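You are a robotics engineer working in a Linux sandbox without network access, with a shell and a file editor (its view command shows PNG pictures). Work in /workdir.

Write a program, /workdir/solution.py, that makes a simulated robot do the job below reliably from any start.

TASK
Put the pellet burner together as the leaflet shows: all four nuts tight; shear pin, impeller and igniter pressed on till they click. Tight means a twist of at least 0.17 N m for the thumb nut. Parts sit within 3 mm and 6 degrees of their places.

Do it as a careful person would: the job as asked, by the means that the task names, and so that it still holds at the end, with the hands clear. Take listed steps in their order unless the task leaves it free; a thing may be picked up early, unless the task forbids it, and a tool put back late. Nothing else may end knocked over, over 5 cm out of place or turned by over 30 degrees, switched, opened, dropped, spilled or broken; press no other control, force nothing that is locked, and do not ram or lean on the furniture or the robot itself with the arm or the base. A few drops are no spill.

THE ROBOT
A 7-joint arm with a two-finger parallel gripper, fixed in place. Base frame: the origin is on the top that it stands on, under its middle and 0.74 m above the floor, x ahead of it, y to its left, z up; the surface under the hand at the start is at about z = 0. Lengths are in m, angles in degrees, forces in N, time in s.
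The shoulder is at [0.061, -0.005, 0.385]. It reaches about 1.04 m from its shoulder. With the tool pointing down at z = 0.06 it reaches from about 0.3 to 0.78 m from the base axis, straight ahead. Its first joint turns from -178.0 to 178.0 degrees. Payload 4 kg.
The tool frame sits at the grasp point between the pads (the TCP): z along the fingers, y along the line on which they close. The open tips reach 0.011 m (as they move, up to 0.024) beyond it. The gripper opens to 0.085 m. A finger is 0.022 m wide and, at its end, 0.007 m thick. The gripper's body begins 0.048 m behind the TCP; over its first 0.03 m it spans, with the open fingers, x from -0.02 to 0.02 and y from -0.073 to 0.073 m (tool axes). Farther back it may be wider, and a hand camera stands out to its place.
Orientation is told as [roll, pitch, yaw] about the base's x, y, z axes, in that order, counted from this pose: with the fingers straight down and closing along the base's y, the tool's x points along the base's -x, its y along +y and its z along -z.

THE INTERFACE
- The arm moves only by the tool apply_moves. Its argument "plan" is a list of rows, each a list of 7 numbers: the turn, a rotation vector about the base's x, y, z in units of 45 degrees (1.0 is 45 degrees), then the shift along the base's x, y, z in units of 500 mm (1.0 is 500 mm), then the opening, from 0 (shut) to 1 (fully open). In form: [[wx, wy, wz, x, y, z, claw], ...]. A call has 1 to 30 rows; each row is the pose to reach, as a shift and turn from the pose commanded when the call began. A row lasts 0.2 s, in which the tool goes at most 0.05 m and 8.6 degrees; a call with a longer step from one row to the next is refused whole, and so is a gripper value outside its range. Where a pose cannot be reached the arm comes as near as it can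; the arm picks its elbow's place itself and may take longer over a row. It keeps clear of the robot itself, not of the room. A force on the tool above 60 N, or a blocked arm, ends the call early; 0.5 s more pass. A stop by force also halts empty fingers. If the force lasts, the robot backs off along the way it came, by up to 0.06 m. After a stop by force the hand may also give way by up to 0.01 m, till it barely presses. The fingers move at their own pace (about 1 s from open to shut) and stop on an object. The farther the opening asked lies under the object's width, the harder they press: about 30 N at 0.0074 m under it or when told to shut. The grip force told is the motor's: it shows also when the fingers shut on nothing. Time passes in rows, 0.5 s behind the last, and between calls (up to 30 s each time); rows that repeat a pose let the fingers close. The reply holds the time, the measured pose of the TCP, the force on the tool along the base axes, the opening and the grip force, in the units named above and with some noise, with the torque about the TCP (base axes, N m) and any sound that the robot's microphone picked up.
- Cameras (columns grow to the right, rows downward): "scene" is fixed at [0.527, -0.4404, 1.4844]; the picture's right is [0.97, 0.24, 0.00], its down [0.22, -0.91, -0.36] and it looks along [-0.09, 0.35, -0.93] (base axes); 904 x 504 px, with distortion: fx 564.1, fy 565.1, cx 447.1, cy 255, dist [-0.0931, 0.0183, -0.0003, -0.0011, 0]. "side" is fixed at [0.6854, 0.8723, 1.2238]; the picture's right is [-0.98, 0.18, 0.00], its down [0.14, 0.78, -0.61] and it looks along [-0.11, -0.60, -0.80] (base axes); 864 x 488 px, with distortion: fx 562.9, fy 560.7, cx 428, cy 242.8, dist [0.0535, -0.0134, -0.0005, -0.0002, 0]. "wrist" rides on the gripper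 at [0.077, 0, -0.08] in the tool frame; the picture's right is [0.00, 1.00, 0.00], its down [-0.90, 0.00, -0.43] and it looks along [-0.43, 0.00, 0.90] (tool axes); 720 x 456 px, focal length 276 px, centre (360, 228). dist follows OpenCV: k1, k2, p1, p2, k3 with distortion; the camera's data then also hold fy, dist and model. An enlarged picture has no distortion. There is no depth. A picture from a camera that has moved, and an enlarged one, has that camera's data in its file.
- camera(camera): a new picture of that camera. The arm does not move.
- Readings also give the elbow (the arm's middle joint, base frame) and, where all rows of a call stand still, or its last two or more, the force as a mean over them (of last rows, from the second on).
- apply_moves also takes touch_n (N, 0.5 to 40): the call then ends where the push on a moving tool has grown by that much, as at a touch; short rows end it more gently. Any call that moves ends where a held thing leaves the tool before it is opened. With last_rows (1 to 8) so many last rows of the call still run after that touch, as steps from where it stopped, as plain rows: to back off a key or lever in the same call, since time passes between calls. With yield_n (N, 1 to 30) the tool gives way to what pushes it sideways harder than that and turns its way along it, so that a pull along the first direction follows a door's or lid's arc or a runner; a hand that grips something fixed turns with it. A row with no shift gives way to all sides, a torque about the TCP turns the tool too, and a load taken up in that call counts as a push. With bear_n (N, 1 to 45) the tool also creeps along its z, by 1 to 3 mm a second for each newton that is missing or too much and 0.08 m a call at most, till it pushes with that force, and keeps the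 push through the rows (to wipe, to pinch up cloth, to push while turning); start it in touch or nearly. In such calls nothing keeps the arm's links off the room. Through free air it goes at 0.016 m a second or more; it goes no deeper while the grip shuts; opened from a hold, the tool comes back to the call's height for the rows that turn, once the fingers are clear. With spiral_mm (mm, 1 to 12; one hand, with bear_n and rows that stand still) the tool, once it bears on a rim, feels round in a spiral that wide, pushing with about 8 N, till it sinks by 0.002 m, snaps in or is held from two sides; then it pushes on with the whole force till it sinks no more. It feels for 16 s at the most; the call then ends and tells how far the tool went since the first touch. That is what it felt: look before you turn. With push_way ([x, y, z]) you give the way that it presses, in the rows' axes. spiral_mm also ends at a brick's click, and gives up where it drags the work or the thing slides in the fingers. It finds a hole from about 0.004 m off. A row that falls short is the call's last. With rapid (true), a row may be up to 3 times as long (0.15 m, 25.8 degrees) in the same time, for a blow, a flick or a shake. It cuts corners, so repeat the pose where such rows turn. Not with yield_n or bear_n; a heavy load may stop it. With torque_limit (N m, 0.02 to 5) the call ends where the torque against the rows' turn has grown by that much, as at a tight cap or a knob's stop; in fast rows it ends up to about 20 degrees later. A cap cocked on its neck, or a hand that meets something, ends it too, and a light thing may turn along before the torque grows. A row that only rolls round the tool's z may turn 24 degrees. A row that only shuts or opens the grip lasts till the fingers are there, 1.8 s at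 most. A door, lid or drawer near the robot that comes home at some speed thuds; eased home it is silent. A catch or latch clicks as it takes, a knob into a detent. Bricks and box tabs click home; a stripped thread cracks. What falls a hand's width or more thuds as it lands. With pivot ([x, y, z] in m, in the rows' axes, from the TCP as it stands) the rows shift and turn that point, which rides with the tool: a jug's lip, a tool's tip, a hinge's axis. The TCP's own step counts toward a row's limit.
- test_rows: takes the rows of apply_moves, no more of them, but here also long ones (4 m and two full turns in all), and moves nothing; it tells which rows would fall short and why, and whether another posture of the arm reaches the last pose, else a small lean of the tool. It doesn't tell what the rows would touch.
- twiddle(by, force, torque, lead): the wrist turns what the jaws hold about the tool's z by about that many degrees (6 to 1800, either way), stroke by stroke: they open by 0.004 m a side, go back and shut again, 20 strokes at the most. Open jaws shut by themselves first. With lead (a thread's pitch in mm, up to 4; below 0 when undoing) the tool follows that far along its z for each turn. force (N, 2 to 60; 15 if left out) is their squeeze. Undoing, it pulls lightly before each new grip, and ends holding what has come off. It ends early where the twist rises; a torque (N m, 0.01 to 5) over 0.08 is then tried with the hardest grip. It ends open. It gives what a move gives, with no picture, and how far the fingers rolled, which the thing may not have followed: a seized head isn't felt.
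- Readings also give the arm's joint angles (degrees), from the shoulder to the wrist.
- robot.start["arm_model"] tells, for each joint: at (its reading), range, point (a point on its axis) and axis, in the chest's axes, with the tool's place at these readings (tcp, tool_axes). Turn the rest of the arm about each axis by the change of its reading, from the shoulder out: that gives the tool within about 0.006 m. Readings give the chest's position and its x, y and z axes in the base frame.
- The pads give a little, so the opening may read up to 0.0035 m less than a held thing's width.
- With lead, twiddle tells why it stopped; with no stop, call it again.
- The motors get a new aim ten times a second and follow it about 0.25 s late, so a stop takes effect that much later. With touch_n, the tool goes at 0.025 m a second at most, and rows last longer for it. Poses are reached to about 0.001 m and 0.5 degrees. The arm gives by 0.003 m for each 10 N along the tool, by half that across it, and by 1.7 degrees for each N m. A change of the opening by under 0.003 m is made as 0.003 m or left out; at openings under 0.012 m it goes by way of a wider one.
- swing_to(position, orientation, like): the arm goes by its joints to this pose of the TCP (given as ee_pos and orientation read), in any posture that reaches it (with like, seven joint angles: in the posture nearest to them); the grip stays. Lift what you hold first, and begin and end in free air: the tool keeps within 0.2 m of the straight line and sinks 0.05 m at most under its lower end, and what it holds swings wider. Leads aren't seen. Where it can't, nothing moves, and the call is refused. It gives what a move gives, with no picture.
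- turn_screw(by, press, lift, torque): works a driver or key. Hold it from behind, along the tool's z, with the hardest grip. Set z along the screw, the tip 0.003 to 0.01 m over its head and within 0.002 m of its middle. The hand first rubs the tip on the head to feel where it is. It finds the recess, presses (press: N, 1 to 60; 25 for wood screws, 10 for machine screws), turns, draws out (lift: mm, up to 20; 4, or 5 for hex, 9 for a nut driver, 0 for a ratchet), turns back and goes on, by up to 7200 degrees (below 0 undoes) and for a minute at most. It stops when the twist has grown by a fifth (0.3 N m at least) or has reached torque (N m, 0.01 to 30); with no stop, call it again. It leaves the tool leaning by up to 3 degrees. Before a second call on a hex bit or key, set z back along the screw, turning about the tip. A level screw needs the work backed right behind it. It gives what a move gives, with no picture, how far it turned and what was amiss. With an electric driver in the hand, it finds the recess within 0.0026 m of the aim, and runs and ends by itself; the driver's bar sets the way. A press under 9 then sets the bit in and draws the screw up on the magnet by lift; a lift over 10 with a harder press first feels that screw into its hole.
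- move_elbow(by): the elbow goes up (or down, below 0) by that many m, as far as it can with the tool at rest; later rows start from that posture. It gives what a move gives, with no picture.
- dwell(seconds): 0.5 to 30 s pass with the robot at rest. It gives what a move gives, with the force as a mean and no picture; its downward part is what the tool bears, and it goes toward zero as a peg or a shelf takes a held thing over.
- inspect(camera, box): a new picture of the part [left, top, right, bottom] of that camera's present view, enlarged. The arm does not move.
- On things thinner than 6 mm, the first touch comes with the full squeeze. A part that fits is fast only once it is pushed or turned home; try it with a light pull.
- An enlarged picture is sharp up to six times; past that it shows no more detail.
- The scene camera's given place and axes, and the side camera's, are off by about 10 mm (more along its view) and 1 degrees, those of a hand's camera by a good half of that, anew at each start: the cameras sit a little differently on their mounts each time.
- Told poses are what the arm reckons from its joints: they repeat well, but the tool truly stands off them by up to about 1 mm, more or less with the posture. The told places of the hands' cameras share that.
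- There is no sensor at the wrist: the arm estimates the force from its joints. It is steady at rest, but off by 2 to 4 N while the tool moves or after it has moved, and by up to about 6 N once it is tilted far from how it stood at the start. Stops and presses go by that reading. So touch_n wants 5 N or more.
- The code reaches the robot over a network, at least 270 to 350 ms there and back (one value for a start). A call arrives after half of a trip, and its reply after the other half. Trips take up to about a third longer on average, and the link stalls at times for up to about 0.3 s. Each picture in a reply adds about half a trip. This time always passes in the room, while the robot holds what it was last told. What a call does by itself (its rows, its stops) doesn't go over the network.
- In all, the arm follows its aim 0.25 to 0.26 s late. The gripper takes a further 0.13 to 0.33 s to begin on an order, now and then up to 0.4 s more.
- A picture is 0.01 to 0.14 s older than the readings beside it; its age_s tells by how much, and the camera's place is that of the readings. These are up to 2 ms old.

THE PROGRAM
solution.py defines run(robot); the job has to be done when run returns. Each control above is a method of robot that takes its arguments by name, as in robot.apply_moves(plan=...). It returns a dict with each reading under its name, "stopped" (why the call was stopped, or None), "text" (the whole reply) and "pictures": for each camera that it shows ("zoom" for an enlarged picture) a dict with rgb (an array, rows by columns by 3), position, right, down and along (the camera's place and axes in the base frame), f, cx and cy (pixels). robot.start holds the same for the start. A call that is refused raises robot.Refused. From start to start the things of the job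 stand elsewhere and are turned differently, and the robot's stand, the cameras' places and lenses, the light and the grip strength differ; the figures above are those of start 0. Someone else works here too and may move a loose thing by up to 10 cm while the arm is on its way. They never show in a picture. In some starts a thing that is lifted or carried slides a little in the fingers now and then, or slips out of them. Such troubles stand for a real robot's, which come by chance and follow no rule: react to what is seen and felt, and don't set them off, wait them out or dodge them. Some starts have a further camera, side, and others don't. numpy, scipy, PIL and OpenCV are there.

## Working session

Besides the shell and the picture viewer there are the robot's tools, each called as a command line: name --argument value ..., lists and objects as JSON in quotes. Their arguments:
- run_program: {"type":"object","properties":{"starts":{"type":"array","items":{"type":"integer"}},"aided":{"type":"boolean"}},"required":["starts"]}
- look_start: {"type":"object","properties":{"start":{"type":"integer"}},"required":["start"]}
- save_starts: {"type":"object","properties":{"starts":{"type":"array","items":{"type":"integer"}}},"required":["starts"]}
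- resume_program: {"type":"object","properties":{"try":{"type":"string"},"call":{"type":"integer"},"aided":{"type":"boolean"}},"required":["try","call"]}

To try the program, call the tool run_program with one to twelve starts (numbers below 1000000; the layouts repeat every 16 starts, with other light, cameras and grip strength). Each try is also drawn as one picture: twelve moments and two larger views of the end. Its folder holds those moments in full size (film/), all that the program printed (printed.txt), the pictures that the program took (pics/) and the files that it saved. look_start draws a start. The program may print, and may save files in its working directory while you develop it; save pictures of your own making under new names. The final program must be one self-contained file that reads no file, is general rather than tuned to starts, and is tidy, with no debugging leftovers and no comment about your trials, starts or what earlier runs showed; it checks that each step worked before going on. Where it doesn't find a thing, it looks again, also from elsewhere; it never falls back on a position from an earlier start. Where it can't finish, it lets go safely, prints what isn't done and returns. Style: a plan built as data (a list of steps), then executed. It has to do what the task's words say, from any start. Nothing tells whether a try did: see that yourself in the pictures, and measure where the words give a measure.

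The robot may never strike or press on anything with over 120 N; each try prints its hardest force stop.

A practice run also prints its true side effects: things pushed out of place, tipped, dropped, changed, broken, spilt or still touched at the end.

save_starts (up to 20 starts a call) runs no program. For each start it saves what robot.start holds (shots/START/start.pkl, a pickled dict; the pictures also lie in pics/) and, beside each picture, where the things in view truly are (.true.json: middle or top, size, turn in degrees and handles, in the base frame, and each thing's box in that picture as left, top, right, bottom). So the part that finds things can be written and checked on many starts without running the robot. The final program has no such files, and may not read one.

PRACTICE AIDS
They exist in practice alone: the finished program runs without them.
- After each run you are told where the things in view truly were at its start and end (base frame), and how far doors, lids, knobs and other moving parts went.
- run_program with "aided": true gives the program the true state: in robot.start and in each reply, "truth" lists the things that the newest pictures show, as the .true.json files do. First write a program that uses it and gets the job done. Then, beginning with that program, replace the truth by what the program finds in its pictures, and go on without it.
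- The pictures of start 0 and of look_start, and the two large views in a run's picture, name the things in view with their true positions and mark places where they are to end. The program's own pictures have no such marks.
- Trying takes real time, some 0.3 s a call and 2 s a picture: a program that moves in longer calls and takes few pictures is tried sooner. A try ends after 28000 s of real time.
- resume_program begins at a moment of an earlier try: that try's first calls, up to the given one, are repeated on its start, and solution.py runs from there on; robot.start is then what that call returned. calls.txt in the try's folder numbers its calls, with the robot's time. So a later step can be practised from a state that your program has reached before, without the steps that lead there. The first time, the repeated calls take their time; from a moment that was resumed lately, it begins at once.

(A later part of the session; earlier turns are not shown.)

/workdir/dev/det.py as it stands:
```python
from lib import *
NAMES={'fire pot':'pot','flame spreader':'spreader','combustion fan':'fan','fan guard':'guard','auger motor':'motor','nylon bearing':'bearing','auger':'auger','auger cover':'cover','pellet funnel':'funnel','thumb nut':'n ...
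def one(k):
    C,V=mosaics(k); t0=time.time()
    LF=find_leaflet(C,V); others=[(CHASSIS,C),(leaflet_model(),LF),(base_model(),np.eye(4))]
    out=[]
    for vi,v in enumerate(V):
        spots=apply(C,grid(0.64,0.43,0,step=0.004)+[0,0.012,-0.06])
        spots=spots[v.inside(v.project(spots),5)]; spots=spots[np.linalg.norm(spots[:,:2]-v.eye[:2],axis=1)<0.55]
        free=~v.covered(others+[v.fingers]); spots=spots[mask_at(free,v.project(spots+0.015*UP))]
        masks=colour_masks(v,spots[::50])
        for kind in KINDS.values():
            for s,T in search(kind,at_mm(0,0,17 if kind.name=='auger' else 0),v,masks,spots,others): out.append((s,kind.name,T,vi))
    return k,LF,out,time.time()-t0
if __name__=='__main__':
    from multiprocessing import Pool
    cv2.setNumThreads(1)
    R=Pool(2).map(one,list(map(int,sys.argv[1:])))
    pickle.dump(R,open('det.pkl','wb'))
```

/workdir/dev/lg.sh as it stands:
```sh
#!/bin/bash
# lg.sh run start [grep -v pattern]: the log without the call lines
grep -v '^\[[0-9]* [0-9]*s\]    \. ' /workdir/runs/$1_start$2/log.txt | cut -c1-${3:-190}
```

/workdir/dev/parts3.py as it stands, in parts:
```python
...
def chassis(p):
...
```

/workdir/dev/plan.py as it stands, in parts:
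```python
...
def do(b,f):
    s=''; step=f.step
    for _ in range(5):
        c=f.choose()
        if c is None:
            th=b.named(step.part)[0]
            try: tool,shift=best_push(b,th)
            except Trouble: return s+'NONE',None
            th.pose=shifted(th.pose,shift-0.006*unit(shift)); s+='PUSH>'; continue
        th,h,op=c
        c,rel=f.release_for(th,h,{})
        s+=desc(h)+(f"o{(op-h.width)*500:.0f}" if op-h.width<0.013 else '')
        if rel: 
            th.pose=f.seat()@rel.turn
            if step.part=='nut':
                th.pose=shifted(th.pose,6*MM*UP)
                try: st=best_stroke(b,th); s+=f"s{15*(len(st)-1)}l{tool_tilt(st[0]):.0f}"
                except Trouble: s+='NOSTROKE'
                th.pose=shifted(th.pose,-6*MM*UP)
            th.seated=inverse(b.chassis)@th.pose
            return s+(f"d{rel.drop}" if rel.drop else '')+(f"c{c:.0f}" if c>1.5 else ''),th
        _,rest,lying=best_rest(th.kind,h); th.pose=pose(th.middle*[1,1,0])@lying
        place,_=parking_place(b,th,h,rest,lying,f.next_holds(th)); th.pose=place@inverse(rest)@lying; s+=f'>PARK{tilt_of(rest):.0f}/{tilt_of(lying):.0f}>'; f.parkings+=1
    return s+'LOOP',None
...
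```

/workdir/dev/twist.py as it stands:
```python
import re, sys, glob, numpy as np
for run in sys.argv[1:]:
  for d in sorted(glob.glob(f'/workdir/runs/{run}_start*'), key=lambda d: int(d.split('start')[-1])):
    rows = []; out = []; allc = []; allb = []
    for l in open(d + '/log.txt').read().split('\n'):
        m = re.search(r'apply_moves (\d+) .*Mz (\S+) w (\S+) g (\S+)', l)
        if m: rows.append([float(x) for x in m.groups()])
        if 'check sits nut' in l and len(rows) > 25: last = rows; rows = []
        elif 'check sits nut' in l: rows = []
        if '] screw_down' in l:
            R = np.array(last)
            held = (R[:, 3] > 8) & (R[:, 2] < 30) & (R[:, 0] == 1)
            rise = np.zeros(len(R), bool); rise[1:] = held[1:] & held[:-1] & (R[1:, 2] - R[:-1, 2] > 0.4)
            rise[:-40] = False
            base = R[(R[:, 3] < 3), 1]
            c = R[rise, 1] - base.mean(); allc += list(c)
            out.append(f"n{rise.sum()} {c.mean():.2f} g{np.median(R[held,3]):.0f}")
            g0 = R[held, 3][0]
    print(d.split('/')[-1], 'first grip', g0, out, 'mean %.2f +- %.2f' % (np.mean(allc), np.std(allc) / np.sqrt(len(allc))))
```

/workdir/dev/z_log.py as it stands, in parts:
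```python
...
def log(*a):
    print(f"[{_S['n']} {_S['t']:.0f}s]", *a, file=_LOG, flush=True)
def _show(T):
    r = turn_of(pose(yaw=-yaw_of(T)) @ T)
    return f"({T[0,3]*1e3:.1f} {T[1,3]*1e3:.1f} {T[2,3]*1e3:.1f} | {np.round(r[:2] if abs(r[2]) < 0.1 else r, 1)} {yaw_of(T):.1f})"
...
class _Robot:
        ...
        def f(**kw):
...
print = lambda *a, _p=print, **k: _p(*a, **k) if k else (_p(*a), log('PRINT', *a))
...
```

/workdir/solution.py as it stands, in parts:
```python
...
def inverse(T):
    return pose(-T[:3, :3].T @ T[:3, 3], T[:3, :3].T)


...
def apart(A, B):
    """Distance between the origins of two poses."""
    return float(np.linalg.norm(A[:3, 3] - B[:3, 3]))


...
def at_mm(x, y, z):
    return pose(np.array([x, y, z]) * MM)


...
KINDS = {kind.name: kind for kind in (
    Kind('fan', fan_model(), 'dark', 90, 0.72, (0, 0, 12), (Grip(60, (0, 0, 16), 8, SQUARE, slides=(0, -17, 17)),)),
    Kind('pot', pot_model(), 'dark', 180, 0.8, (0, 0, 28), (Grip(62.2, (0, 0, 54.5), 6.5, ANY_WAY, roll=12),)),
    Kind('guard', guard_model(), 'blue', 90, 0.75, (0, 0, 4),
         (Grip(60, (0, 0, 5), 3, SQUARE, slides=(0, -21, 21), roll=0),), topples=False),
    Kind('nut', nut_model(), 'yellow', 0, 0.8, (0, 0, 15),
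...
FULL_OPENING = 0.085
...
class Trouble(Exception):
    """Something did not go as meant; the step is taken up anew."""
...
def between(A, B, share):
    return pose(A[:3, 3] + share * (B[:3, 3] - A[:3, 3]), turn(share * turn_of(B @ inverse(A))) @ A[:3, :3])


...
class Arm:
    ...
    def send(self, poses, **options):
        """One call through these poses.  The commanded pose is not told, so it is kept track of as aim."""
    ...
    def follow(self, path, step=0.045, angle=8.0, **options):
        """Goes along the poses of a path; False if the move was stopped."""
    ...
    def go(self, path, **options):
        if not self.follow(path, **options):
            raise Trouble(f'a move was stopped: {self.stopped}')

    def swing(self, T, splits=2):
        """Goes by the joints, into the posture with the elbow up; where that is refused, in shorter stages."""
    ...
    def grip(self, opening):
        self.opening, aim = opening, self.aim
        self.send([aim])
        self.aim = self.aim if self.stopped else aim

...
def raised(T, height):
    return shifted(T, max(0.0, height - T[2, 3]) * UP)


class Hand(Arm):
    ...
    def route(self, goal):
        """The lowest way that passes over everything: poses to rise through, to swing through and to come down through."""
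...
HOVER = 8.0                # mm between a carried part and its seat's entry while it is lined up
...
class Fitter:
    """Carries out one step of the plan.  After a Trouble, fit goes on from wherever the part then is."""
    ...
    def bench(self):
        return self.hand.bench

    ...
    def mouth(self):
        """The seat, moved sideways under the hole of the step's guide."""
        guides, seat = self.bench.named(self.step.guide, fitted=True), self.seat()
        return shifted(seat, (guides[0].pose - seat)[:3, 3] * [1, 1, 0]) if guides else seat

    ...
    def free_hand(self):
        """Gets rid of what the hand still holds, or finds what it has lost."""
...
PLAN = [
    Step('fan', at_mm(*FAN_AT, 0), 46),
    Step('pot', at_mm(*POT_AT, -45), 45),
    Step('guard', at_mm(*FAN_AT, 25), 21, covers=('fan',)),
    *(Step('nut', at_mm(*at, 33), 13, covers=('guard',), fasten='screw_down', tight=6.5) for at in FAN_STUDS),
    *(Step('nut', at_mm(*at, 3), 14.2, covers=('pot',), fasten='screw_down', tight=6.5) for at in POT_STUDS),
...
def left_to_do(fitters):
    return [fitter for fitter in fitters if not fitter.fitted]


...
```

```bash
cd /workdir/dev; sed -i 's/c=f.choose()/c=f.choose(b.named(step.part))/' plan.py; time python plan.py 2>&1 | sed -E 's/(fan|pot|gua|nut|bea|mot|pin|imp|cov|ign|spr|fun):[^ ]* ?//g' ; cat fallen.py
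```

```text
0 43s aug:t5P 
1 16s aug:t10Pd4 
2 17s aug:t5P 
3 24s aug:t5P 
4 27s aug:t0P>PARK0/0>t10Pd4 
5 15s aug:t10Pd4 
6 43s aug:t0P 
7 21s aug:t10Pd4 
8 23s aug:t30P>PARK0/0>t10Pd4 
9 58s aug:t5Pd4 
10 24s aug:t0P 
11 31s aug:t0P 
12 27s aug:t0P 
13 25s aug:t0P 
14 25s aug:t0P 
15 20s aug:t0P 
from plan import *
def case(a):
    name,ri,k,seed=a; rng=np.random.default_rng(seed); b,h=world(k); t0=time.time()
    for step in PLAN:
        f=Fitter(h,step)
        if not b.named(step.part): return f'{name} {k} missing'
        th=b.named(step.part)[0]
        if step.part==name: break
        th.pose=f.seat(); th.seated=inverse(b.chassis)@th.pose
    if name=='nut': b.things=[t for t in b.things if t.kind.name!='nut' or t is th]
    rest=th.kind.rests[ri]; at=th.middle*[1,1,0]
    for _ in range(300):
        T=pose(at+np.r_[rng.normal(0,.03,2),0],yaw=rng.uniform(0,360))@shifted(rest,-apply(rest,th.kind.model.middle)*[1,1,0])
        if free_round(b,th,T)>0.001: break
    th.pose=T; fr=free_round(b,th,T)
    try: s=do(b,f)[0]
    except Trouble as e: s='TROUBLE '+str(e)
    return f'{name:9s} rest {ri} {tilt_of(rest):3.0f} k {k:2d} seed {seed} free {fr*1e3:2.0f} {time.time()-t0:3.0f}s {s}'
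if __name__=='__main__':
    names=sys.argv[3:] or ['nut','pin','igniter','funnel','bearing','impeller','spreader','cover','motor','pot','fan']
    n,procs=int(sys.argv[1]),int(sys.argv[2]); rng=np.random.default_rng(1)
    jobs=[(name,ri,int(rng.integers(16)),int(rng.integers(1000))) for name in names for ri,r in enumerate(KINDS[name].rests) if tilt_of(r)>5 for _ in range(n)]
    from multiprocessing import Pool
    for r in Pool(procs).imap(case,jobs): print(r,flush=True)
real	3m42.726s
user	7m19.201s
sys	0m0.084s
```

```bash
cd /workdir/runs; for d in 01[5-9]_start* 020_start* 022_start*; do [ -f $d/log.txt ] && grep -h -B3 "left the tool" $d/log.txt | grep -v PRINT | grep "left the tool" | cut -c1-110 | while read l; do n=$(echo $l | sed -E 's/\[([0-9]+) .*/\1/'); part=$(awk -v n=$n '/choose ==/{k=$1; sub(/\[/,"",k); if (k+0<=n) p=$5; kk=k} END{print p}' $d/log.txt); echo "$d $part $(echo $l | sed -E 's/F \[.*//') ch $(grep set_up $d/log.txt | sed -E 's/.*set_up \(([^|]*)\|.*\] (\S+)\).*/\1 \2/')"; done; done; ls -d 01[5-9]_start* 020_start* 022_start* | wc -l
```

```text
016_start3 pin [272 466s] . apply_moves 11 {'touch_n': 16.0} p [377.1 361.6 75.5]  ch 297.5 -180.4 60.0  -89.9
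016_start3 pin [296 510s] . apply_moves 11 {'touch_n': 16.0} p [390.2 366.2 88.8]  ch 297.5 -180.4 60.0  -89.9
016_start3 pin [768 1626s] . swing_to p [441.2 353.8 129.3]  ch 297.5 -180.4 60.0  -89.9
016_start5 pin [173 300s] . swing_to p [ 17.2 -493. 149.8]  ch 298.2 -79.6 60.0  -89.8
017_start3 fan [91 163s] . apply_moves 2 p [208.6 89.4 165.1]  ch 297.5 -180.3 60.0  -89.9
017_start8 nut [537 1364s] . apply_moves 30 {'torque_limit': 0.27} p [ 190.9 -232.8 99.9]  ch 247.5 -130.3 60.0  -89.9
017_start8 cover [868 2030s] . apply_moves 11 {'touch_n': 16.0} p [435.7 196.9 77.8]  ch 247.5 -130.3 60.0  -89.9
017_start9 cover [740 1601s] . apply_moves 11 {'touch_n': 16.0} p [432.6 217.7 78.6]  ch 296.3 -80.8 60.0  -90.0
018_start11 nut [332 566s] . apply_moves 1 p [ 605.4 -122. 102.6]  ch 480.0 -57.4 60.0  -45.1
018_start11 nut [414 763s] . apply_moves 1 p [ 510.2 -171.5 98.5]  ch 480.0 -57.4 60.0  -45.1
018_start14 nut [80 167s] . swing_to p [ 298.2 -446.7 137. ]  ch 298.4 -229.8 60.0  -90.2
018_start7 pot [114 216s] . apply_moves 2 p [ 161. -424.6 203.3]  ch 298.0 -80.6 60.0  -90.0
018_start7 nut [497 851s] . apply_moves 19 p [ 239.4 -178.6 101.6]  ch 298.0 -80.6 60.0  -90.0
019_start18 guard [325 597s] . apply_moves 1 {'touch_n': 9.0} p [365.2 69.4 137.4]  ch 337.6 12.2 60.0  -44.9
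019_start19 auger [834 1618s] . swing_to p [ 469.8 -513.9 206.4]  ch 298.9 -179.7 60.0  -90.0
020_start16 guard [105 213s] . swing_to p [521.4 11.6 156.4]  ch 437.1 15.0 60.0  -135.0
020_start16 nut [577 1194s] . apply_moves 11 {'touch_n': 16.0} p [251.7 -80.8 63.3]  ch 437.1 15.0 60.0  -135.0
020_start35 funnel [987 1848s] . apply_moves 11 {'touch_n': 16.0} p [ 375. -480.3 77.9]  ch 297.2 -179.3 60.0  -89.8
022_start40 impeller [874 1719s] . swing_to p [243.7 210.5 202.5]  ch 249.5 -130.1 60.0  -90.0
022_start41 auger [884 1717s] . swing_to p [309.3 86.1 205.3]  ch 298.1 -81.2 60.0  -90.0
022_start42 fan [44 104s] . apply_moves 11 {'touch_n': 16.0} p [755.4 486.7 65.1]  ch 519.9 302.0 60.0  -180.0
022_start42 nut [128 269s] . swing_to p [441.7 416.1 167.7]  ch 519.9 302.0 60.0  -180.0
022_start47 pot [76 151s] . apply_moves 2 p [ 354.3 -493.4 171.8]  ch 297.7 -230.5 60.0  -90.0
022_start47 nut [481 905s] . apply_moves 11 {'touch_n': 16.0} p [ 404.8 -660.1 79.9]  ch 297.7 -230.5 60.0  -90.0
022_start47 motor [912 1746s] . swing_to p [298.6 -22.3 156.9]  ch 297.7 -230.5 60.0  -90.0
59
```

```bash
cd /workdir; cat > dev/z_zdrop.py <<'E'
PLAN[4:7] = []
ATTEMPTS = 7
_D = dict(rng=None, due={}, lining=False)
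_lu = Fitter.line_up
def _line_up(self):
    if _D['rng'] is None:
        _D['rng'] = np.random.default_rng(int(abs(self.bench.chassis[0, 3]) * 1e7))
        _D['due'] = {s.part: _D['rng'].random() < 0.36 for s in PLAN}
    hand, rng, name = self.hand, _D['rng'], self.step.part
    if _D['due'].get(name):
        _D['due'][name] = False
        release = self.release()
        goal = self.mouth() @ at_mm(0, 0, self.step.entry + HOVER) @ release.turn @ inverse(hand.in_hand)
        rise, swings, top = hand.route(goal)
        hand.go([raised(hand.aim, min(rise[0][2, 3], hand.aim[2, 3] + 0.06)), *rise])
        for T in swings[:-1]: hand.swing(T)
        way = hand.kinematics.way(hand.aim, swings[-1]); how = rng.random()
        if how < 0.3:
            hand.swing(swings[-1]); hand.go([top, between(top, goal, rng.random())]); hand.grip(min(hand.load_width + 0.012, FULL_OPENING))
        else:
            back = rng.uniform(0.06, 0.2)
            k = min(range(len(way)), key=lambda k: abs(apart(way[k], way[-1]) - back))
            if k: hand.swing(way[k])
            hand.opening = min(hand.load_width + 0.012, FULL_OPENING)
            hand.follow(way[k:], step=0.03)
        log('DROP', name, 'how %.2f' % how, _show(hand.load.pose))
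        hand.opening = min(hand.load_width + 0.012, FULL_OPENING); hand.send([hand.aim] * 3); hand.grip(0.0)
        raise Trouble('test drop')
    return _lu(self)
Fitter.line_up = _line_up
_co = carry_out
def carry_out(hand, fitters):
    while left_to_do(fitters):
        try: _co(hand, fitters)
        except Trouble as e:
            bad = next(f for f in fitters if f.troubles >= ATTEMPTS)
            print('GIVEUP', bad.step.part, e)
            with contextlib.suppress(Trouble): bad.free_hand()
            fitters[:] = [f for f in fitters if f is not bad and f.step.host != bad.step.part and f.step.guide != bad.step.part]
            KINDS[bad.step.part].count = 0
E
cat dev/build.sh; dev/build.sh dev/z_log.py dev/z_zdrop.py; python -m py_compile solution.py && echo ok
```

```text
#!/bin/bash
# usage: build.sh [extra dev file ...]   concatenates src/[a-y]_*.py (+ extras) into solution.py
cd /workdir
python - "$@" <<'PY'
import glob,sys
files=sorted(glob.glob('src/[a-y]_*.py'))+sys.argv[1:]
open('solution.py','w').write('\n\n\n'.join(open(f).read().strip('\n') for f in files)+'\n')
PY
python -m py_compile solution.py && wc -l solution.py
2532 solution.py
ok
```

run_program --starts '[50,51,52,53,54,55,56,57]' --aided true

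```text
start 50: the simulator could not run this start; take another

start 51: the simulator could not run this start; take another

start 52: the program ran to its end; ended at 1931 s after 957 calls; force stops 0; side effects: none; picture: runs/023_start52/film.png
truly, at the start (base frame, m): fire pot middle [0.31, -0.346, 0.03], turned -82.0 degrees; flame spreader middle [0.571, -0.466, 0.023], turned 171.0 degrees; combustion fan middle [0.146, 0.15, 0.013], turned -71.0 degrees; fan guard middle [0.171, 0.269, 0.004], turned -64.0 degrees; auger motor middle [0.496, 0.287, 0.037], turned -87.0 degrees; nylon bearing middle [0.449, 0.206, 0.014], turned -51.0 degrees; auger middle [0.434, 0.037, 0.013], turned 80.0 degrees; auger cover middle [0.34, 0.395, 0.024], turned 160.0 degrees; pellet funnel middle [0.568, -0.351, 0.023], turned 170.0 degrees; thumb nut middle [0.215, -0.466, 0.012], turned 108.0 degrees; thumb nut middle [0.41, -0.191, 0.012], turned -17.0 degrees; thumb nut middle [0.103, -0.152, 0.012], turned 93.0 degrees; thumb nut middle [0.169, -0.402, 0.012], turned 153.0 degrees; igniter rod middle [0.302, -0.448, 0.046], turned -107.0 degrees; cooling impeller middle [0.281, 0.172, 0.011], turned -136.0 degrees; shear pin middle [0.291, -0.487, 0.054], turned -107.0 degrees
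truly, at the end (base frame, m): fire pot middle [0.281, -0.192, 0.045], turned -90.0 degrees; flame spreader middle [0.281, -0.193, 0.089], turned 159.0 degrees; combustion fan middle [0.358, -0.061, 0.073], turned 180.0 degrees; fan guard middle [0.358, -0.06, 0.089], turned 0.0 degrees; auger motor middle [0.28, 0.049, 0.097], turned -90.0 degrees; nylon bearing middle [0.28, -0.016, 0.074], turned -90.0 degrees; auger middle [0.281, -0.059, 0.078], turned -89.0 degrees; auger cover middle [0.28, -0.092, 0.084], turned -90.0 degrees; pellet funnel middle [0.281, -0.058, 0.12], turned 180.0 degrees; thumb nut middle [0.215, -0.466, 0.012], turned 108.0 degrees; thumb nut middle [0.41, -0.191, 0.012], turned -17.0 degrees; thumb nut middle [0.103, -0.152, 0.012], turned 93.0 degrees; thumb nut middle [0.333, -0.035, 0.104], turned -171.0 degrees; igniter rod middle [0.325, -0.238, 0.05], turned -31.0 degrees; cooling impeller middle [0.286, 0.066, 0.133], turned -140.0 degrees; shear pin middle [0.28, 0.023, 0.083], turned 32.0 degrees
pot: the pot was not where it had been
guard: test drop
bearing: test drop
auger: test drop
auger: a move was stopped: stopped in row 4: the held thing left the tool; the commanded pose is now the measured one
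impeller: test drop
cover: test drop
igniter: test drop
The burner is put together.

start 53: the program ran to its end; ended at 1276 s after 626 calls; force stops 0; side effects: none; picture: runs/023_start53/film.png
truly, at the start (base frame, m): fire pot middle [0.525, -0.428, 0.03], turned -155.0 degrees; flame spreader middle [0.374, -0.462, 0.023], turned 90.0 degrees; combustion fan middle [0.23, 0.203, 0.013], turned -113.0 degrees; fan guard middle [0.212, 0.295, 0.004], turned 0.0 degrees; auger motor middle [0.518, 0.268, 0.037], turned -3.0 degrees; nylon bearing middle [0.308, 0.233, 0.014], turned 20.0 degrees; auger middle [0.463, -0.099, 0.02], turned -65.0 degrees; auger cover middle [0.384, 0.146, 0.024], turned 21.0 degrees; pellet funnel middle [0.281, -0.344, 0.023], turned 165.0 degrees; thumb nut middle [0.034, -0.505, 0.012], turned 34.0 degrees; thumb nut middle [0.101, -0.247, 0.012], turned -41.0 degrees; thumb nut middle [0.394, -0.379, 0.012], turned 161.0 degrees; thumb nut middle [0.159, -0.464, 0.012], turned -37.0 degrees; igniter rod middle [0.239, -0.488, 0.046], turned -106.0 degrees; cooling impeller middle [0.43, 0.369, 0.011], turned 126.0 degrees; shear pin middle [0.228, -0.526, 0.054], turned -106.0 degrees
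truly, at the end (base frame, m): fire pot middle [0.28, -0.192, 0.045], turned -90.0 degrees; flame spreader middle [0.279, -0.193, 0.089], turned 93.0 degrees; combustion fan middle [0.357, -0.061, 0.073], turned 180.0 degrees; fan guard middle [0.358, -0.06, 0.089], turned -90.0 degrees; auger motor middle [0.19, 0.176, 0.017], turned 76.0 degrees; nylon bearing middle [0.28, -0.016, 0.074], turned -90.0 degrees; auger middle [0.463, -0.099, 0.02], turned -65.0 degrees; auger cover middle [0.28, -0.092, 0.084], turned -90.0 degrees; pellet funnel middle [0.28, -0.058, 0.12], turned -90.0 degrees; thumb nut middle [0.034, -0.505, 0.012], turned 34.0 degrees; thumb nut middle [0.101, -0.247, 0.012], turned -41.0 degrees; thumb nut middle [0.394, -0.379, 0.012], turned 161.0 degrees; thumb nut middle [0.333, -0.035, 0.104], turned 3.0 degrees; igniter rod middle [0.325, -0.238, 0.05], turned -70.0 degrees; cooling impeller middle [0.43, 0.369, 0.011], turned 126.0 degrees; shear pin middle [0.228, -0.526, 0.054], turned -106.0 degrees
fan: test drop
pot: the fingers did not close on the pot
pot: the pot was not where it had been
motor: test drop
motor: the motor can be neither held nor pushed
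motor: the motor can be neither held nor pushed
motor: the motor can be neither held nor pushed
motor: the motor can be neither held nor pushed
motor: the motor can be neither held nor pushed
motor: the motor can be neither held nor pushed
GIVEUP motor the motor could not be fitted
cover: test drop
The burner is put together.

start 54: the program ran to its end; ended at 3126 s after 1554 calls; force stops 0; side effects: none; picture: runs/023_start54/film.png
truly, at the start (base frame, m): fire pot middle [0.552, 0.023, 0.03], turned -43.0 degrees; flame spreader middle [0.322, -0.208, 0.023], turned 81.0 degrees; combustion fan middle [0.153, 0.538, 0.013], turned -69.0 degrees; fan guard middle [0.381, 0.809, 0.004], turned -114.0 degrees; auger motor middle [0.332, 0.607, 0.037], turned -107.0 degrees; nylon bearing middle [0.464, 0.555, 0.014], turned -52.0 degrees; auger middle [0.449, 0.394, 0.02], turned -93.0 degrees; auger cover middle [0.562, 0.688, 0.024], turned -59.0 degrees; pellet funnel middle [0.392, -0.001, 0.023], turned 16.0 degrees; thumb nut middle [0.131, 0.381, 0.012], turned -164.0 degrees; thumb nut middle [0.463, 0.139, 0.012], turned -140.0 degrees; thumb nut middle [0.203, 0.086, 0.012], turned 93.0 degrees; thumb nut middle [0.292, -0.083, 0.012], turned -106.0 degrees; igniter rod middle [0.288, 0.058, 0.046], turned -84.0 degrees; cooling impeller middle [0.104, 0.651, 0.011], turned -80.0 degrees; shear pin middle [0.293, 0.018, 0.054], turned -84.0 degrees
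truly, at the end (base frame, m): fire pot middle [0.281, 0.208, 0.045], turned 90.0 degrees; flame spreader middle [0.281, 0.208, 0.089], turned 166.0 degrees; combustion fan middle [0.359, 0.341, 0.073], turned -90.0 degrees; fan guard middle [0.358, 0.34, 0.089], turned 0.0 degrees; auger motor middle [0.281, 0.448, 0.097], turned -90.0 degrees; nylon bearing middle [0.281, 0.384, 0.074], turned -90.0 degrees; auger middle [0.281, 0.34, 0.078], turned -90.0 degrees; auger cover middle [0.279, 0.308, 0.084], turned -90.0 degrees; pellet funnel middle [0.488, 0.161, 0.02], turned -90.0 degrees; thumb nut middle [0.131, 0.381, 0.012], turned -164.0 degrees; thumb nut middle [0.333, 0.365, 0.104], turned -147.0 degrees; thumb nut middle [0.203, 0.086, 0.012], turned 93.0 degrees; thumb nut middle [0.292, -0.083, 0.012], turned -106.0 degrees; igniter rod middle [0.325, 0.162, 0.05], turned -70.0 degrees; cooling impeller middle [0.287, 0.465, 0.133], turned -110.0 degrees; shear pin middle [0.281, 0.422, 0.083], turned -23.0 degrees
pin: test drop
pin: the fingers met something on their way
pot: the pot does not sit in its place
pin: the pin does not sit in its place
pin: the pin does not sit in its place
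impeller: the fingers met something on their way
cover: test drop
pot: the pot does not sit in its place
funnel: test drop
funnel: the funnel was not where it had been
funnel: the funnel was not where it had been
funnel: the funnel was not where it had been
funnel: the funnel was not where it had been
funnel: the funnel was not where it had been
funnel: the funnel is not found
GIVEUP funnel the funnel could not be fitted
The burner is put together.

start 55: the program ran to its end; ended at 1558 s after 805 calls; force stops 0; side effects: none; picture: runs/023_start55/film.png
truly, at the start (base frame, m): fire pot middle [0.161, -0.423, 0.03], turned 1.0 degrees; flame spreader middle [0.335, -0.516, 0.023], turned 2.0 degrees; combustion fan middle [0.233, 0.386, 0.013], turned 145.0 degrees; fan guard middle [0.135, 0.315, 0.004], turned -118.0 degrees; auger motor middle [0.327, 0.179, 0.037], turned -110.0 degrees; nylon bearing middle [0.278, 0.304, 0.014], turned -1.0 degrees; auger middle [0.428, 0.202, 0.014], turned 87.0 degrees; auger cover middle [0.542, 0.203, 0.024], turned 120.0 degrees; pellet funnel middle [0.468, -0.207, 0.023], turned -25.0 degrees; thumb nut middle [0.111, -0.279, 0.012], turned 85.0 degrees; thumb nut middle [0.383, -0.298, 0.012], turned 173.0 degrees; thumb nut middle [0.112, -0.142, 0.012], turned 140.0 degrees; thumb nut middle [0.403, -0.481, 0.012], turned -48.0 degrees; igniter rod middle [0.299, -0.336, 0.046], turned -96.0 degrees; cooling impeller middle [0.462, 0.419, 0.011], turned 180.0 degrees; shear pin middle [0.294, -0.375, 0.054], turned -96.0 degrees
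truly, at the end (base frame, m): fire pot middle [0.281, -0.193, 0.045], turned 90.0 degrees; flame spreader middle [0.281, -0.193, 0.089], turned 11.0 degrees; combustion fan middle [0.358, -0.06, 0.073], turned 90.0 degrees; fan guard middle [0.359, -0.061, 0.089], turned 180.0 degrees; auger motor middle [0.281, 0.049, 0.097], turned -90.0 degrees; nylon bearing middle [0.279, -0.016, 0.074], turned -90.0 degrees; auger middle [0.279, -0.06, 0.078], turned -91.0 degrees; auger cover middle [0.28, -0.092, 0.084], turned -90.0 degrees; pellet funnel middle [0.279, -0.058, 0.12], turned 0.0 degrees; thumb nut middle [0.111, -0.279, 0.012], turned 85.0 degrees; thumb nut middle [0.333, -0.035, 0.104], turned -177.0 degrees; thumb nut middle [0.112, -0.142, 0.012], turned 140.0 degrees; thumb nut middle [0.403, -0.481, 0.012], turned -48.0 degrees; igniter rod middle [0.325, -0.238, 0.05], turned -144.0 degrees; cooling impeller middle [0.287, 0.066, 0.133], turned 140.0 degrees; shear pin middle [0.281, 0.023, 0.083], turned 21.0 degrees
pot: the pot did not come up
pot: test drop
pot: a swing was stopped: the held thing left the tool; the commanded pose is now the measured one
guard: test drop
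igniter: test drop
The burner is put together.

start 56: the program ran to its end; ended at 2720 s after 1391 calls; force stops 0; side effects: none; picture: runs/023_start56/film.png
truly, at the start (base frame, m): fire pot middle [0.342, -0.534, 0.03], turned -170.0 degrees; flame spreader middle [0.21, -0.623, 0.023], turned 116.0 degrees; combustion fan middle [0.168, 0.153, 0.013], turned -63.0 degrees; fan guard middle [0.371, 0.344, 0.004], turned -105.0 degrees; auger motor middle [0.282, 0.135, 0.037], turned -103.0 degrees; nylon bearing middle [0.001, 0.278, 0.014], turned -146.0 degrees; auger middle [0.362, -0.055, 0.014], turned 88.0 degrees; auger cover middle [0.433, 0.195, 0.024], turned 35.0 degrees; pellet funnel middle [0.373, -0.285, 0.023], turned -177.0 degrees; thumb nut middle [0.034, -0.415, 0.012], turned 26.0 degrees; thumb nut middle [0.041, -0.253, 0.012], turned -151.0 degrees; thumb nut middle [0.427, -0.433, 0.012], turned 148.0 degrees; thumb nut middle [0.069, -0.641, 0.012], turned 71.0 degrees; igniter rod middle [0.16, -0.469, 0.046], turned -87.0 degrees; cooling impeller middle [0.19, 0.29, 0.011], turned 104.0 degrees; shear pin middle [0.162, -0.509, 0.054], turned -87.0 degrees
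truly, at the end (base frame, m): fire pot middle [0.53, 0.137, 0.03], turned 17.0 degrees; flame spreader middle [0.21, -0.623, 0.023], turned 116.0 degrees; combustion fan middle [0.308, -0.11, 0.073], turned -180.0 degrees; fan guard middle [0.308, -0.11, 0.089], turned -180.0 degrees; auger motor middle [0.23, -0.002, 0.097], turned -90.0 degrees; nylon bearing middle [0.231, -0.066, 0.074], turned -90.0 degrees; auger middle [0.231, -0.11, 0.078], turned -90.0 degrees; auger cover middle [0.23, -0.142, 0.084], turned -90.0 degrees; pellet funnel middle [0.4, -0.556, 0.02], turned -10.0 degrees; thumb nut middle [0.283, -0.085, 0.104], turned 56.0 degrees; thumb nut middle [0.041, -0.253, 0.012], turned -151.0 degrees; thumb nut middle [0.412, -0.161, 0.018], turned 9.0 degrees; thumb nut middle [0.069, -0.645, 0.012], turned 66.0 degrees; igniter rod middle [0.275, -0.288, 0.05], turned -60.0 degrees; cooling impeller middle [0.236, 0.015, 0.133], turned 40.0 degrees; shear pin middle [0.23, -0.028, 0.084], turned -137.0 degrees
pot: test drop
pot: the pot does not go in
pot: the pot does not go in
pot: the pot does not go in
pot: the pot does not go in
pot: the pot does not go in
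pot: the pot does not go in
GIVEUP pot the pot could not be fitted
nut: test drop
nut: a move was stopped: stopped in row 2: the held thing left the tool; the commanded pose is now the measured one
auger: the auger needs another hold
funnel: test drop
funnel: the funnel was not where it had been
funnel: the funnel was not where it had been
funnel: the funnel was not where it had been
funnel: the funnel was not where it had been
funnel: the funnel was not where it had been
funnel: the funnel was not where it had been
GIVEUP funnel the funnel could not be fitted
The burner is put together.

start 57: the program ran to its end; ended at 2737 s after 1511 calls; force stops 0; side effects: none; picture: runs/023_start57/film.png
truly, at the start (base frame, m): fire pot middle [0.526, -0.303, 0.03], turned -80.0 degrees; flame spreader middle [0.324, -0.486, 0.023], turned -52.0 degrees; combustion fan middle [0.328, 0.352, 0.013], turned -154.0 degrees; fan guard middle [0.161, 0.307, 0.004], turned -124.0 degrees; auger motor middle [0.31, 0.181, 0.037], turned 119.0 degrees; nylon bearing middle [0.452, 0.354, 0.014], turned -9.0 degrees; auger middle [0.441, 0.006, 0.02], turned -85.0 degrees; auger cover middle [0.432, 0.22, 0.024], turned -90.0 degrees; pellet funnel middle [0.288, -0.377, 0.023], turned 174.0 degrees; thumb nut middle [0.073, -0.478, 0.012], turned 114.0 degrees; thumb nut middle [0.108, -0.16, 0.012], turned 173.0 degrees; thumb nut middle [0.142, -0.086, 0.012], turned -73.0 degrees; thumb nut middle [0.239, -0.539, 0.012], turned 176.0 degrees; igniter rod middle [0.183, -0.34, 0.046], turned -94.0 degrees; cooling impeller middle [0.509, 0.275, 0.011], turned -179.0 degrees; shear pin middle [0.18, -0.38, 0.054], turned -94.0 degrees
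truly, at the end (base frame, m): fire pot middle [0.28, -0.192, 0.045], turned -90.0 degrees; flame spreader middle [0.281, -0.193, 0.089], turned -31.0 degrees; combustion fan middle [0.357, -0.06, 0.073], turned -180.0 degrees; fan guard middle [0.359, -0.061, 0.089], turned 180.0 degrees; auger motor middle [0.279, 0.049, 0.097], turned -90.0 degrees; nylon bearing middle [0.415, 0.067, 0.017], turned -167.0 degrees; auger middle [0.314, -0.055, 0.081], turned -90.0 degrees; auger cover middle [0.293, -0.074, 0.1], turned -89.0 degrees; pellet funnel middle [0.288, -0.377, 0.023], turned 174.0 degrees; thumb nut middle [0.333, -0.035, 0.104], turned 165.0 degrees; thumb nut middle [0.108, -0.16, 0.012], turned 173.0 degrees; thumb nut middle [0.142, -0.086, 0.012], turned -73.0 degrees; thumb nut middle [0.415, -0.178, 0.012], turned -137.0 degrees; igniter rod middle [0.325, -0.238, 0.05], turned -60.0 degrees; cooling impeller middle [0.285, 0.066, 0.133], turned 160.0 degrees; shear pin middle [0.18, -0.38, 0.054], turned -94.0 degrees
fan: test drop
pot: test drop
nut: test drop
bearing: test drop
bearing: the bearing lies in the way
bearing: the bearing was not where it had been
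bearing: the bearing can be neither held nor pushed
bearing: the bearing can be neither held nor pushed
bearing: the bearing lies in the way
bearing: the bearing needs another hold
GIVEUP bearing the bearing could not be fitted
motor: test drop
auger: test drop
auger: the auger can be neither held nor pushed
auger: the auger can be neither held nor pushed
auger: the auger can be neither held nor pushed
auger: the auger can be neither held nor pushed
auger: the auger can be neither held nor pushed
auger: the auger can be neither held nor pushed
GIVEUP auger the auger could not be fitted
cover: test drop
cover: the cover is not found
cover: the cover is not found
cover: the cover is not found
cover: the cover is not found
cover: the cover is not found
cover: the cover is not found
GIVEUP cover the cover could not be fitted
The burner is put together.
```

```bash
cd /workdir; python dev/twist.py 023; grep -il crack runs/023*/log.txt; echo; dev/lg.sh 023 53 200 | sed -n '/DROP motor/,/GIVEUP/p' | head -24; echo; dev/lg.sh 023 54 200 | sed -n '/DROP funnel/,/GIVEUP/p' | head -36
```

```text
023_start50 first grip 17.0 ['n4 0.21 g29'] mean 0.21 +- 0.04
023_start51 first grip 21.0 ['n4 0.25 g27'] mean 0.25 +- 0.02
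023_start52 first grip 21.0 ['n4 0.31 g28'] mean 0.31 +- 0.04
023_start53 first grip 26.0 ['n4 0.26 g30'] mean 0.26 +- 0.07
023_start54 first grip 16.0 ['n5 0.32 g28'] mean 0.32 +- 0.04
023_start55 first grip 17.0 ['n6 0.24 g29'] mean 0.24 +- 0.04
023_start56 first grip 20.0 ['n3 0.34 g29'] mean 0.34 +- 0.02
023_start57 first grip 23.0 ['n3 0.28 g30'] mean 0.28 +- 0.01

[376 729s] DROP motor how 0.77 (281.4 66.0 105.9 | [ 0.2 -0. ] -90.2)
[378 732s] PRINT motor: test drop
[381 735s] refit motor 0.26 (281.4 66.1 105.7 | [ 0.2 -0. ] -90.2) d[0. 0. 0.] r[-0. -0.  0.] vs-truth [ -11.8  -222.01  125.97] yaw 170 tilt 137 
[388 742s] refit cover 1.03 (386.5 147.0 -0.1 | [0.  0.3] 20.9) d[ 1.86 -0.28  0.12] r[-0.21  0.24  0.23] vs-truth [ 0.58  0.05 -0.69] yaw -0 tilt 0 
[388 742s] refit rest 1.10 (460.6 -39.5 -0.8 | [-1.3 -0.4] -90.2) d[-0.23 -0.73 -1.06] r[-0.71  1.42 -0.06]  
[391 765s] refit motor 1.00 (291.0 283.8 56.3 | [-167.6    0.1   65.4] 100.2) d[-0.93  0.41 -1.44] r[-0.8  -0.54 -0.41] vs-truth [0.15 0.33 0.29] yaw 0 tilt 137 
[391 765s] refit motor 0.37 (301.9 233.6 42.7 | [114.   -1.    1.6] -160.0) d[0. 0. 0.] r[0. 0. 0.] vs-truth [-19.25 -11.35  11.07] yaw 100 tilt 137 
[391 765s] refit motor 0.38 (297.9 238.9 20.7 | [-118.2  -18.4 -117. ] 77.3) d[0. 0. 0.] r[0. 0. 0.] vs-truth [ 1.62  5.21 20.45] yaw -23 tilt 137 
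[391 765s] refit motor 0.27 (347.8 236.6 45.6 | [114.4   0. ] -169.4) d[0. 0. 0.] r[0. 0. 0.] vs-truth [31.77 -4.16 13.21] yaw 91 tilt 137 
[391 765s] refit motor 0.38 (301.5 216.9 55.7 | [ 51.3  78.8 -51. ] 165.2) d[0. 0. 0.] r[0. 0. 0.] vs-truth [  2.34 -17.31  21.67] yaw 65 tilt 137 
[394 774s] refit motor 0.90 (290.7 286.3 55.9 | [-167.4    0.    66. ] 99.8) d[-0.29  2.45 -0.43] r[-0.37 -0.1  -0.41] vs-truth [-0.16  2.51 -0.05] yaw -0 tilt 137 
[394 774s] look_round [281.2   48.99 142.97] cpu 22
[394 774s] FIT pot snap 394
[395 774s] check sits pot 0.92 (112.8 -19.1 -44.3 | [-0.1  0. ] -179.7) d[-1.56 -0.58  0.88] r[-0.12 -0.07  0.  ] vs-truth [-1.56 -0.21  0.96] yaw 0 tilt 0 
[395 774s] FIT bearing snap 395
[396 774s] check sits bearing 0.91 (-63.4 -18.6 0.8 | [ 0.2 -0.8] -1.7) d[-1.08 -0.3   0.69] r[-0.94 -0.21 -0.  ] vs-truth [-0.61  0.24  0.92] yaw -2 tilt 0 
[396 774s] FIT motor snap 396
[396 774s] choose == motor NONE 
[399 782s] refit motor 1.09 (290.7 284.9 56.4 | [166.4   0.2 -67.9] 99.9) d[-0.35  0.98 -0.2 ] r[-1.71 -0.33  0.04] vs-truth [0.24 0.26 0.74] yaw -0 tilt 137 
[399 782s] choose == motor NONE 
[408 804s] refit motor 1.00 (265.1 262.4 57.2 | [-166.7    0.3   66.6] 101.0) d[1.21 0.3  0.8 ] r[0.71 0.71 0.49] vs-truth [0.32 0.32 1.34] yaw -0 tilt 137 
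[408 804s] push_clear  
[408 804s] choose == motor NONE 
[413 814s] refit motor 1.09 (265.0 262.3 56.3 | [-167.     0.    67.1] 100.6) d[-0.14 -0.17 -0.86] r[-0.21 -0.39 -0.06] vs-truth [0.44 0.   0.54] yaw -0 tilt 137 

[888 1839s] DROP funnel how 0.39 (278.9 341.2 165.1 | [-0.3 -0.1] 89.6)
[890 1843s] PRINT funnel: test drop
[893 1847s] refit funnel 0.38 (279.2 341.0 165.2 | [-0.3 -0.1] 89.5) d[0. 0. 0.] r[-0. -0. -0.] vs-truth [-208.97  180.    168.28] yaw -0 tilt 66 
[900 1853s] refit rest 1.34 (450.4 410.6 -0.0 | [-1.8  0.4] -93.3) d[-0.22 -0.13  0.7 ] r[-0.52  0.33 -0.36]  
[900 1853s] refit nut 0.79 (131.1 382.5 0.0 | [0.  0.3] 5.5) d[ 0.08 -0.21 -0.11] r[-1.31 -3.32  0.01] vs-truth [ 0.11  1.51 -0.46] yaw -0 tilt 0 
[903 1862s] refit funnel 0.21 (341.8 306.8 109.1 | [2.2 3.2] 88.8) d[0. 0. 0.] r[0. 0. 0.] vs-truth [-145.32  147.1   112.13] yaw -1 tilt 66 
[903 1862s] refit funnel 0.34 (345.0 267.8 116.6 | [  3.  -59.    1.7] -93.5) d[0. 0. 0.] r[0. 0. 0.] vs-truth [-143.14  126.62  108.46] yaw -4 tilt 66 
[906 1867s] refit funnel 0.64 (277.3 345.3 106.1 | [180.  -0.] 179.6) d[-11.87 -13.88 -59.11] r[ 4.6  -0.08 -0.74] vs-truth [-210.74  184.32   63.05] yaw -0 tilt 66 
[906 1867s] refit funnel 0.53 (279.2 342.2 99.4 | [0. 0.] 89.5) d[0. 0. 0.] r[0. 0. 0.] vs-truth [-208.83  181.24  102.45] yaw -0 tilt 66 
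[909 1873s] refit funnel 0.50 (277.3 345.3 106.1 | [180.  -0.] 179.6) d[0. 0. 0.] r[0. 0. 0.] vs-truth [-210.74  184.32   63.05] yaw -0 tilt 66 
[912 1880s] refit funnel 0.49 (279.2 342.2 99.4 | [0. 0.] 89.5) d[0. 0. 0.] r[0. 0. 0.] vs-truth [-208.83  181.24  102.45] yaw -0 tilt 66 
[915 1884s] refit funnel 0.19 (116.2 176.5 46.2 | [179.8  -0.    0.3] -90.5) d[0. 0. 0.] r[0. 0. 0.] vs-truth [-371.85   15.45    3.17] yaw -0 tilt 66 
[921 1891s] refit nut 0.82 (130.8 382.4 0.1 | [-0.1  0.1] 5.5) d[-0.22 -0.1   0.06] r[-0.08 -0.2   0.  ] vs-truth [-0.15  1.43 -0.4 ] yaw -0 tilt 0 
[924 1901s] refit funnel 0.64 (244.8 472.8 113.1 | [-177.3   -0.    -0.8] 179.7) d[ 7.91 -0.76  1.03] r[-0.06 -1.26 -0.19] vs-truth [-243.38  310.73   70.06] yaw -0 tilt 66 
[924 1901s] refit funnel 0.55 (224.7 467.6 42.3 | [ 2.   6.2 -0.1] 87.8) d[0. 0. 0.] r[0. 0. 0.] vs-truth [-262.41  309.08   45.17] yaw -2 tilt 66 
[927 1907s] refit funnel 0.71 (260.5 481.8 115.4 | [-177.1   -0.    -1.7] 179.5) d[15.69  9.05  2.32] r[-0.22  0.57 -0.24] vs-truth [-227.93  319.69   72.39] yaw -1 tilt 66 
[930 1912s] refit funnel 0.24 (325.4 301.5 71.9 | [-1.6  2. ] -1.5) d[0. 0. 0.] r[0. 0. 0.] vs-truth [-161.75  141.17   74.94] yaw -2 tilt 66 
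[933 1916s] refit funnel 0.41 (229.0 247.8 52.0 | [  6.3 -45.    2.6] -92.1) d[0. 0. 0.] r[0. 0. 0.] vs-truth [-261.07  103.09   48.13] yaw -2 tilt 66 
[936 1921s] refit funnel 0.18 (321.3 374.4 85.6 | [0.2 0.4] -0.0) d[0. 0. 0.] r[0. 0. 0.] vs-truth [-166.51  213.35   88.64] yaw -0 tilt 66 
[936 1921s] refit funnel 0.23 (318.7 376.8 92.8 | [ 1.9 -0.3] 0.5) d[0. 0. 0.] r[0. 0. 0.] vs-truth [-169.38  215.09   95.83] yaw 1 tilt 66 
[942 1927s] refit rest 1.33 (450.6 410.3 -0.3 | [-1.9 -0.6] -93.5) d[ 0.23 -0.28 -0.22] r[-0.96  0.21 -0.27]  
[942 1927s] refit nut 0.77 (131.7 382.7 0.0 | [-0.1  0.3] 5.5) d[ 0.82  0.26 -0.06] r[-0.05  0.21 -0.  ] vs-truth [ 0.71  1.7  -0.46] yaw -0 tilt 0 
[945 1937s] refit funnel 0.64 (281.7 342.7 151.9 | [-179.3   -0.    -2.1] -90.2) d[-6.64 -3.31  1.93] r[-0.99  0.12 -0.07] vs-truth [-205.97  181.17  108.83] yaw -0 tilt 66 
[948 1942s] refit funnel 0.56 (281.7 342.7 151.9 | [-179.3   -0.    -2.1] -90.2) d[0. 0. 0.] r[0. 0. 0.] vs-truth [-205.97  181.17  108.83] yaw -0 tilt 66 
[951 1948s] refit funnel 0.38 (354.7 384.6 116.2 | [ 2.7 -0.9] -0.1) d[0. 0. 0.] r[0. 0. 0.] vs-truth [-133.63  222.55  119.18] yaw -0 tilt 66 
[954 1952s] refit funnel 0.27 (342.6 291.5 66.2 | [ 1.9  6.2 -0.1] 76.3) d[0. 0. 0.] r[0. 0. 0.] vs-truth [-144.07  132.74   69.08] yaw -14 tilt 66 
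[954 1952s] refit funnel 0.35 (327.7 259.4 77.0 | [ -6.7 -56.7  -3.6] -106.9) d[0. 0. 0.] r[0. 0. 0.] vs-truth [-151.96  115.9    69.52] yaw -17 tilt 66 
[957 1957s] refit funnel 0.46 (336.9 278.8 114.0 | [  4.7 -64.    3. ] -113.0) d[0. 0. 0.] r[0. 0. 0.] vs-truth [-144.99  137.63  104.04] yaw -23 tilt 66 
[993 2027s] refit funnel 0.24 (224.6 173.8 70.3 | [ -4.3 -65.   -2.7] -88.3) d[0. 0. 0.] r[0. 0. 0.] vs-truth [-262.08   33.66   59.97] yaw 2 tilt 66 
[993 2027s] refit funnel 0.61 (226.0 210.4 107.8 | [-177.8   -0.1   -6.8] -89.0) d[0. 0. 0.] r[0. 0. 0.] vs-truth [-261.13   47.62   64.86] yaw 1 tilt 66 
[993 2027s] refit funnel 0.24 (233.7 172.8 54.4 | [  3.3 -51.4   1.6] -83.8) d[0. 0. 0.] r[0. 0. 0.] vs-truth [-257.65   29.54   48.75] yaw 6 tilt 66 
[996 2034s] refit funnel 0.40 (349.6 477.8 84.1 | [-11.   -5.1  -0.5] 0.4) d[0. 0. 0.] r[0. 0. 0.] vs-truth [-140.46  321.16   86.65] yaw 0 tilt 66 
[996 2034s] refit funnel 0.58 (355.5 488.2 143.5 | [-170.1   -0.8   -9.4] 177.6) d[0. 0. 0.] r[0. 0. 0.] vs-truth [-135.15  323.41  100.92] yaw -2 tilt 66 
[999 2039s] refit funnel 0.18 (111.4 83.5 10.1 | [ -0.3 -64.4  -0.2] -141.2) d[0. 0. 0.] r[0. 0. 0.] vs-truth [-360.33  -64.58    0.02] yaw 39 tilt 66 
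[1002 2044s] refit funnel 0.18 (112.6 173.1 45.8 | [180.   -0.    0.1] 177.9) d[0. 0. 0.] r[0. 0. 0.] vs-truth [-375.46   12.15    2.76] yaw -2 tilt 66 
[1002 2044s] refit funnel 0.16 (127.1 189.7 -0.2 | [ 0.2 -0.1] 9.3) d[0. 0. 0.] r[0. 0. 0.] vs-truth [-360.93   28.61    2.84] yaw 9 tilt 66 
```

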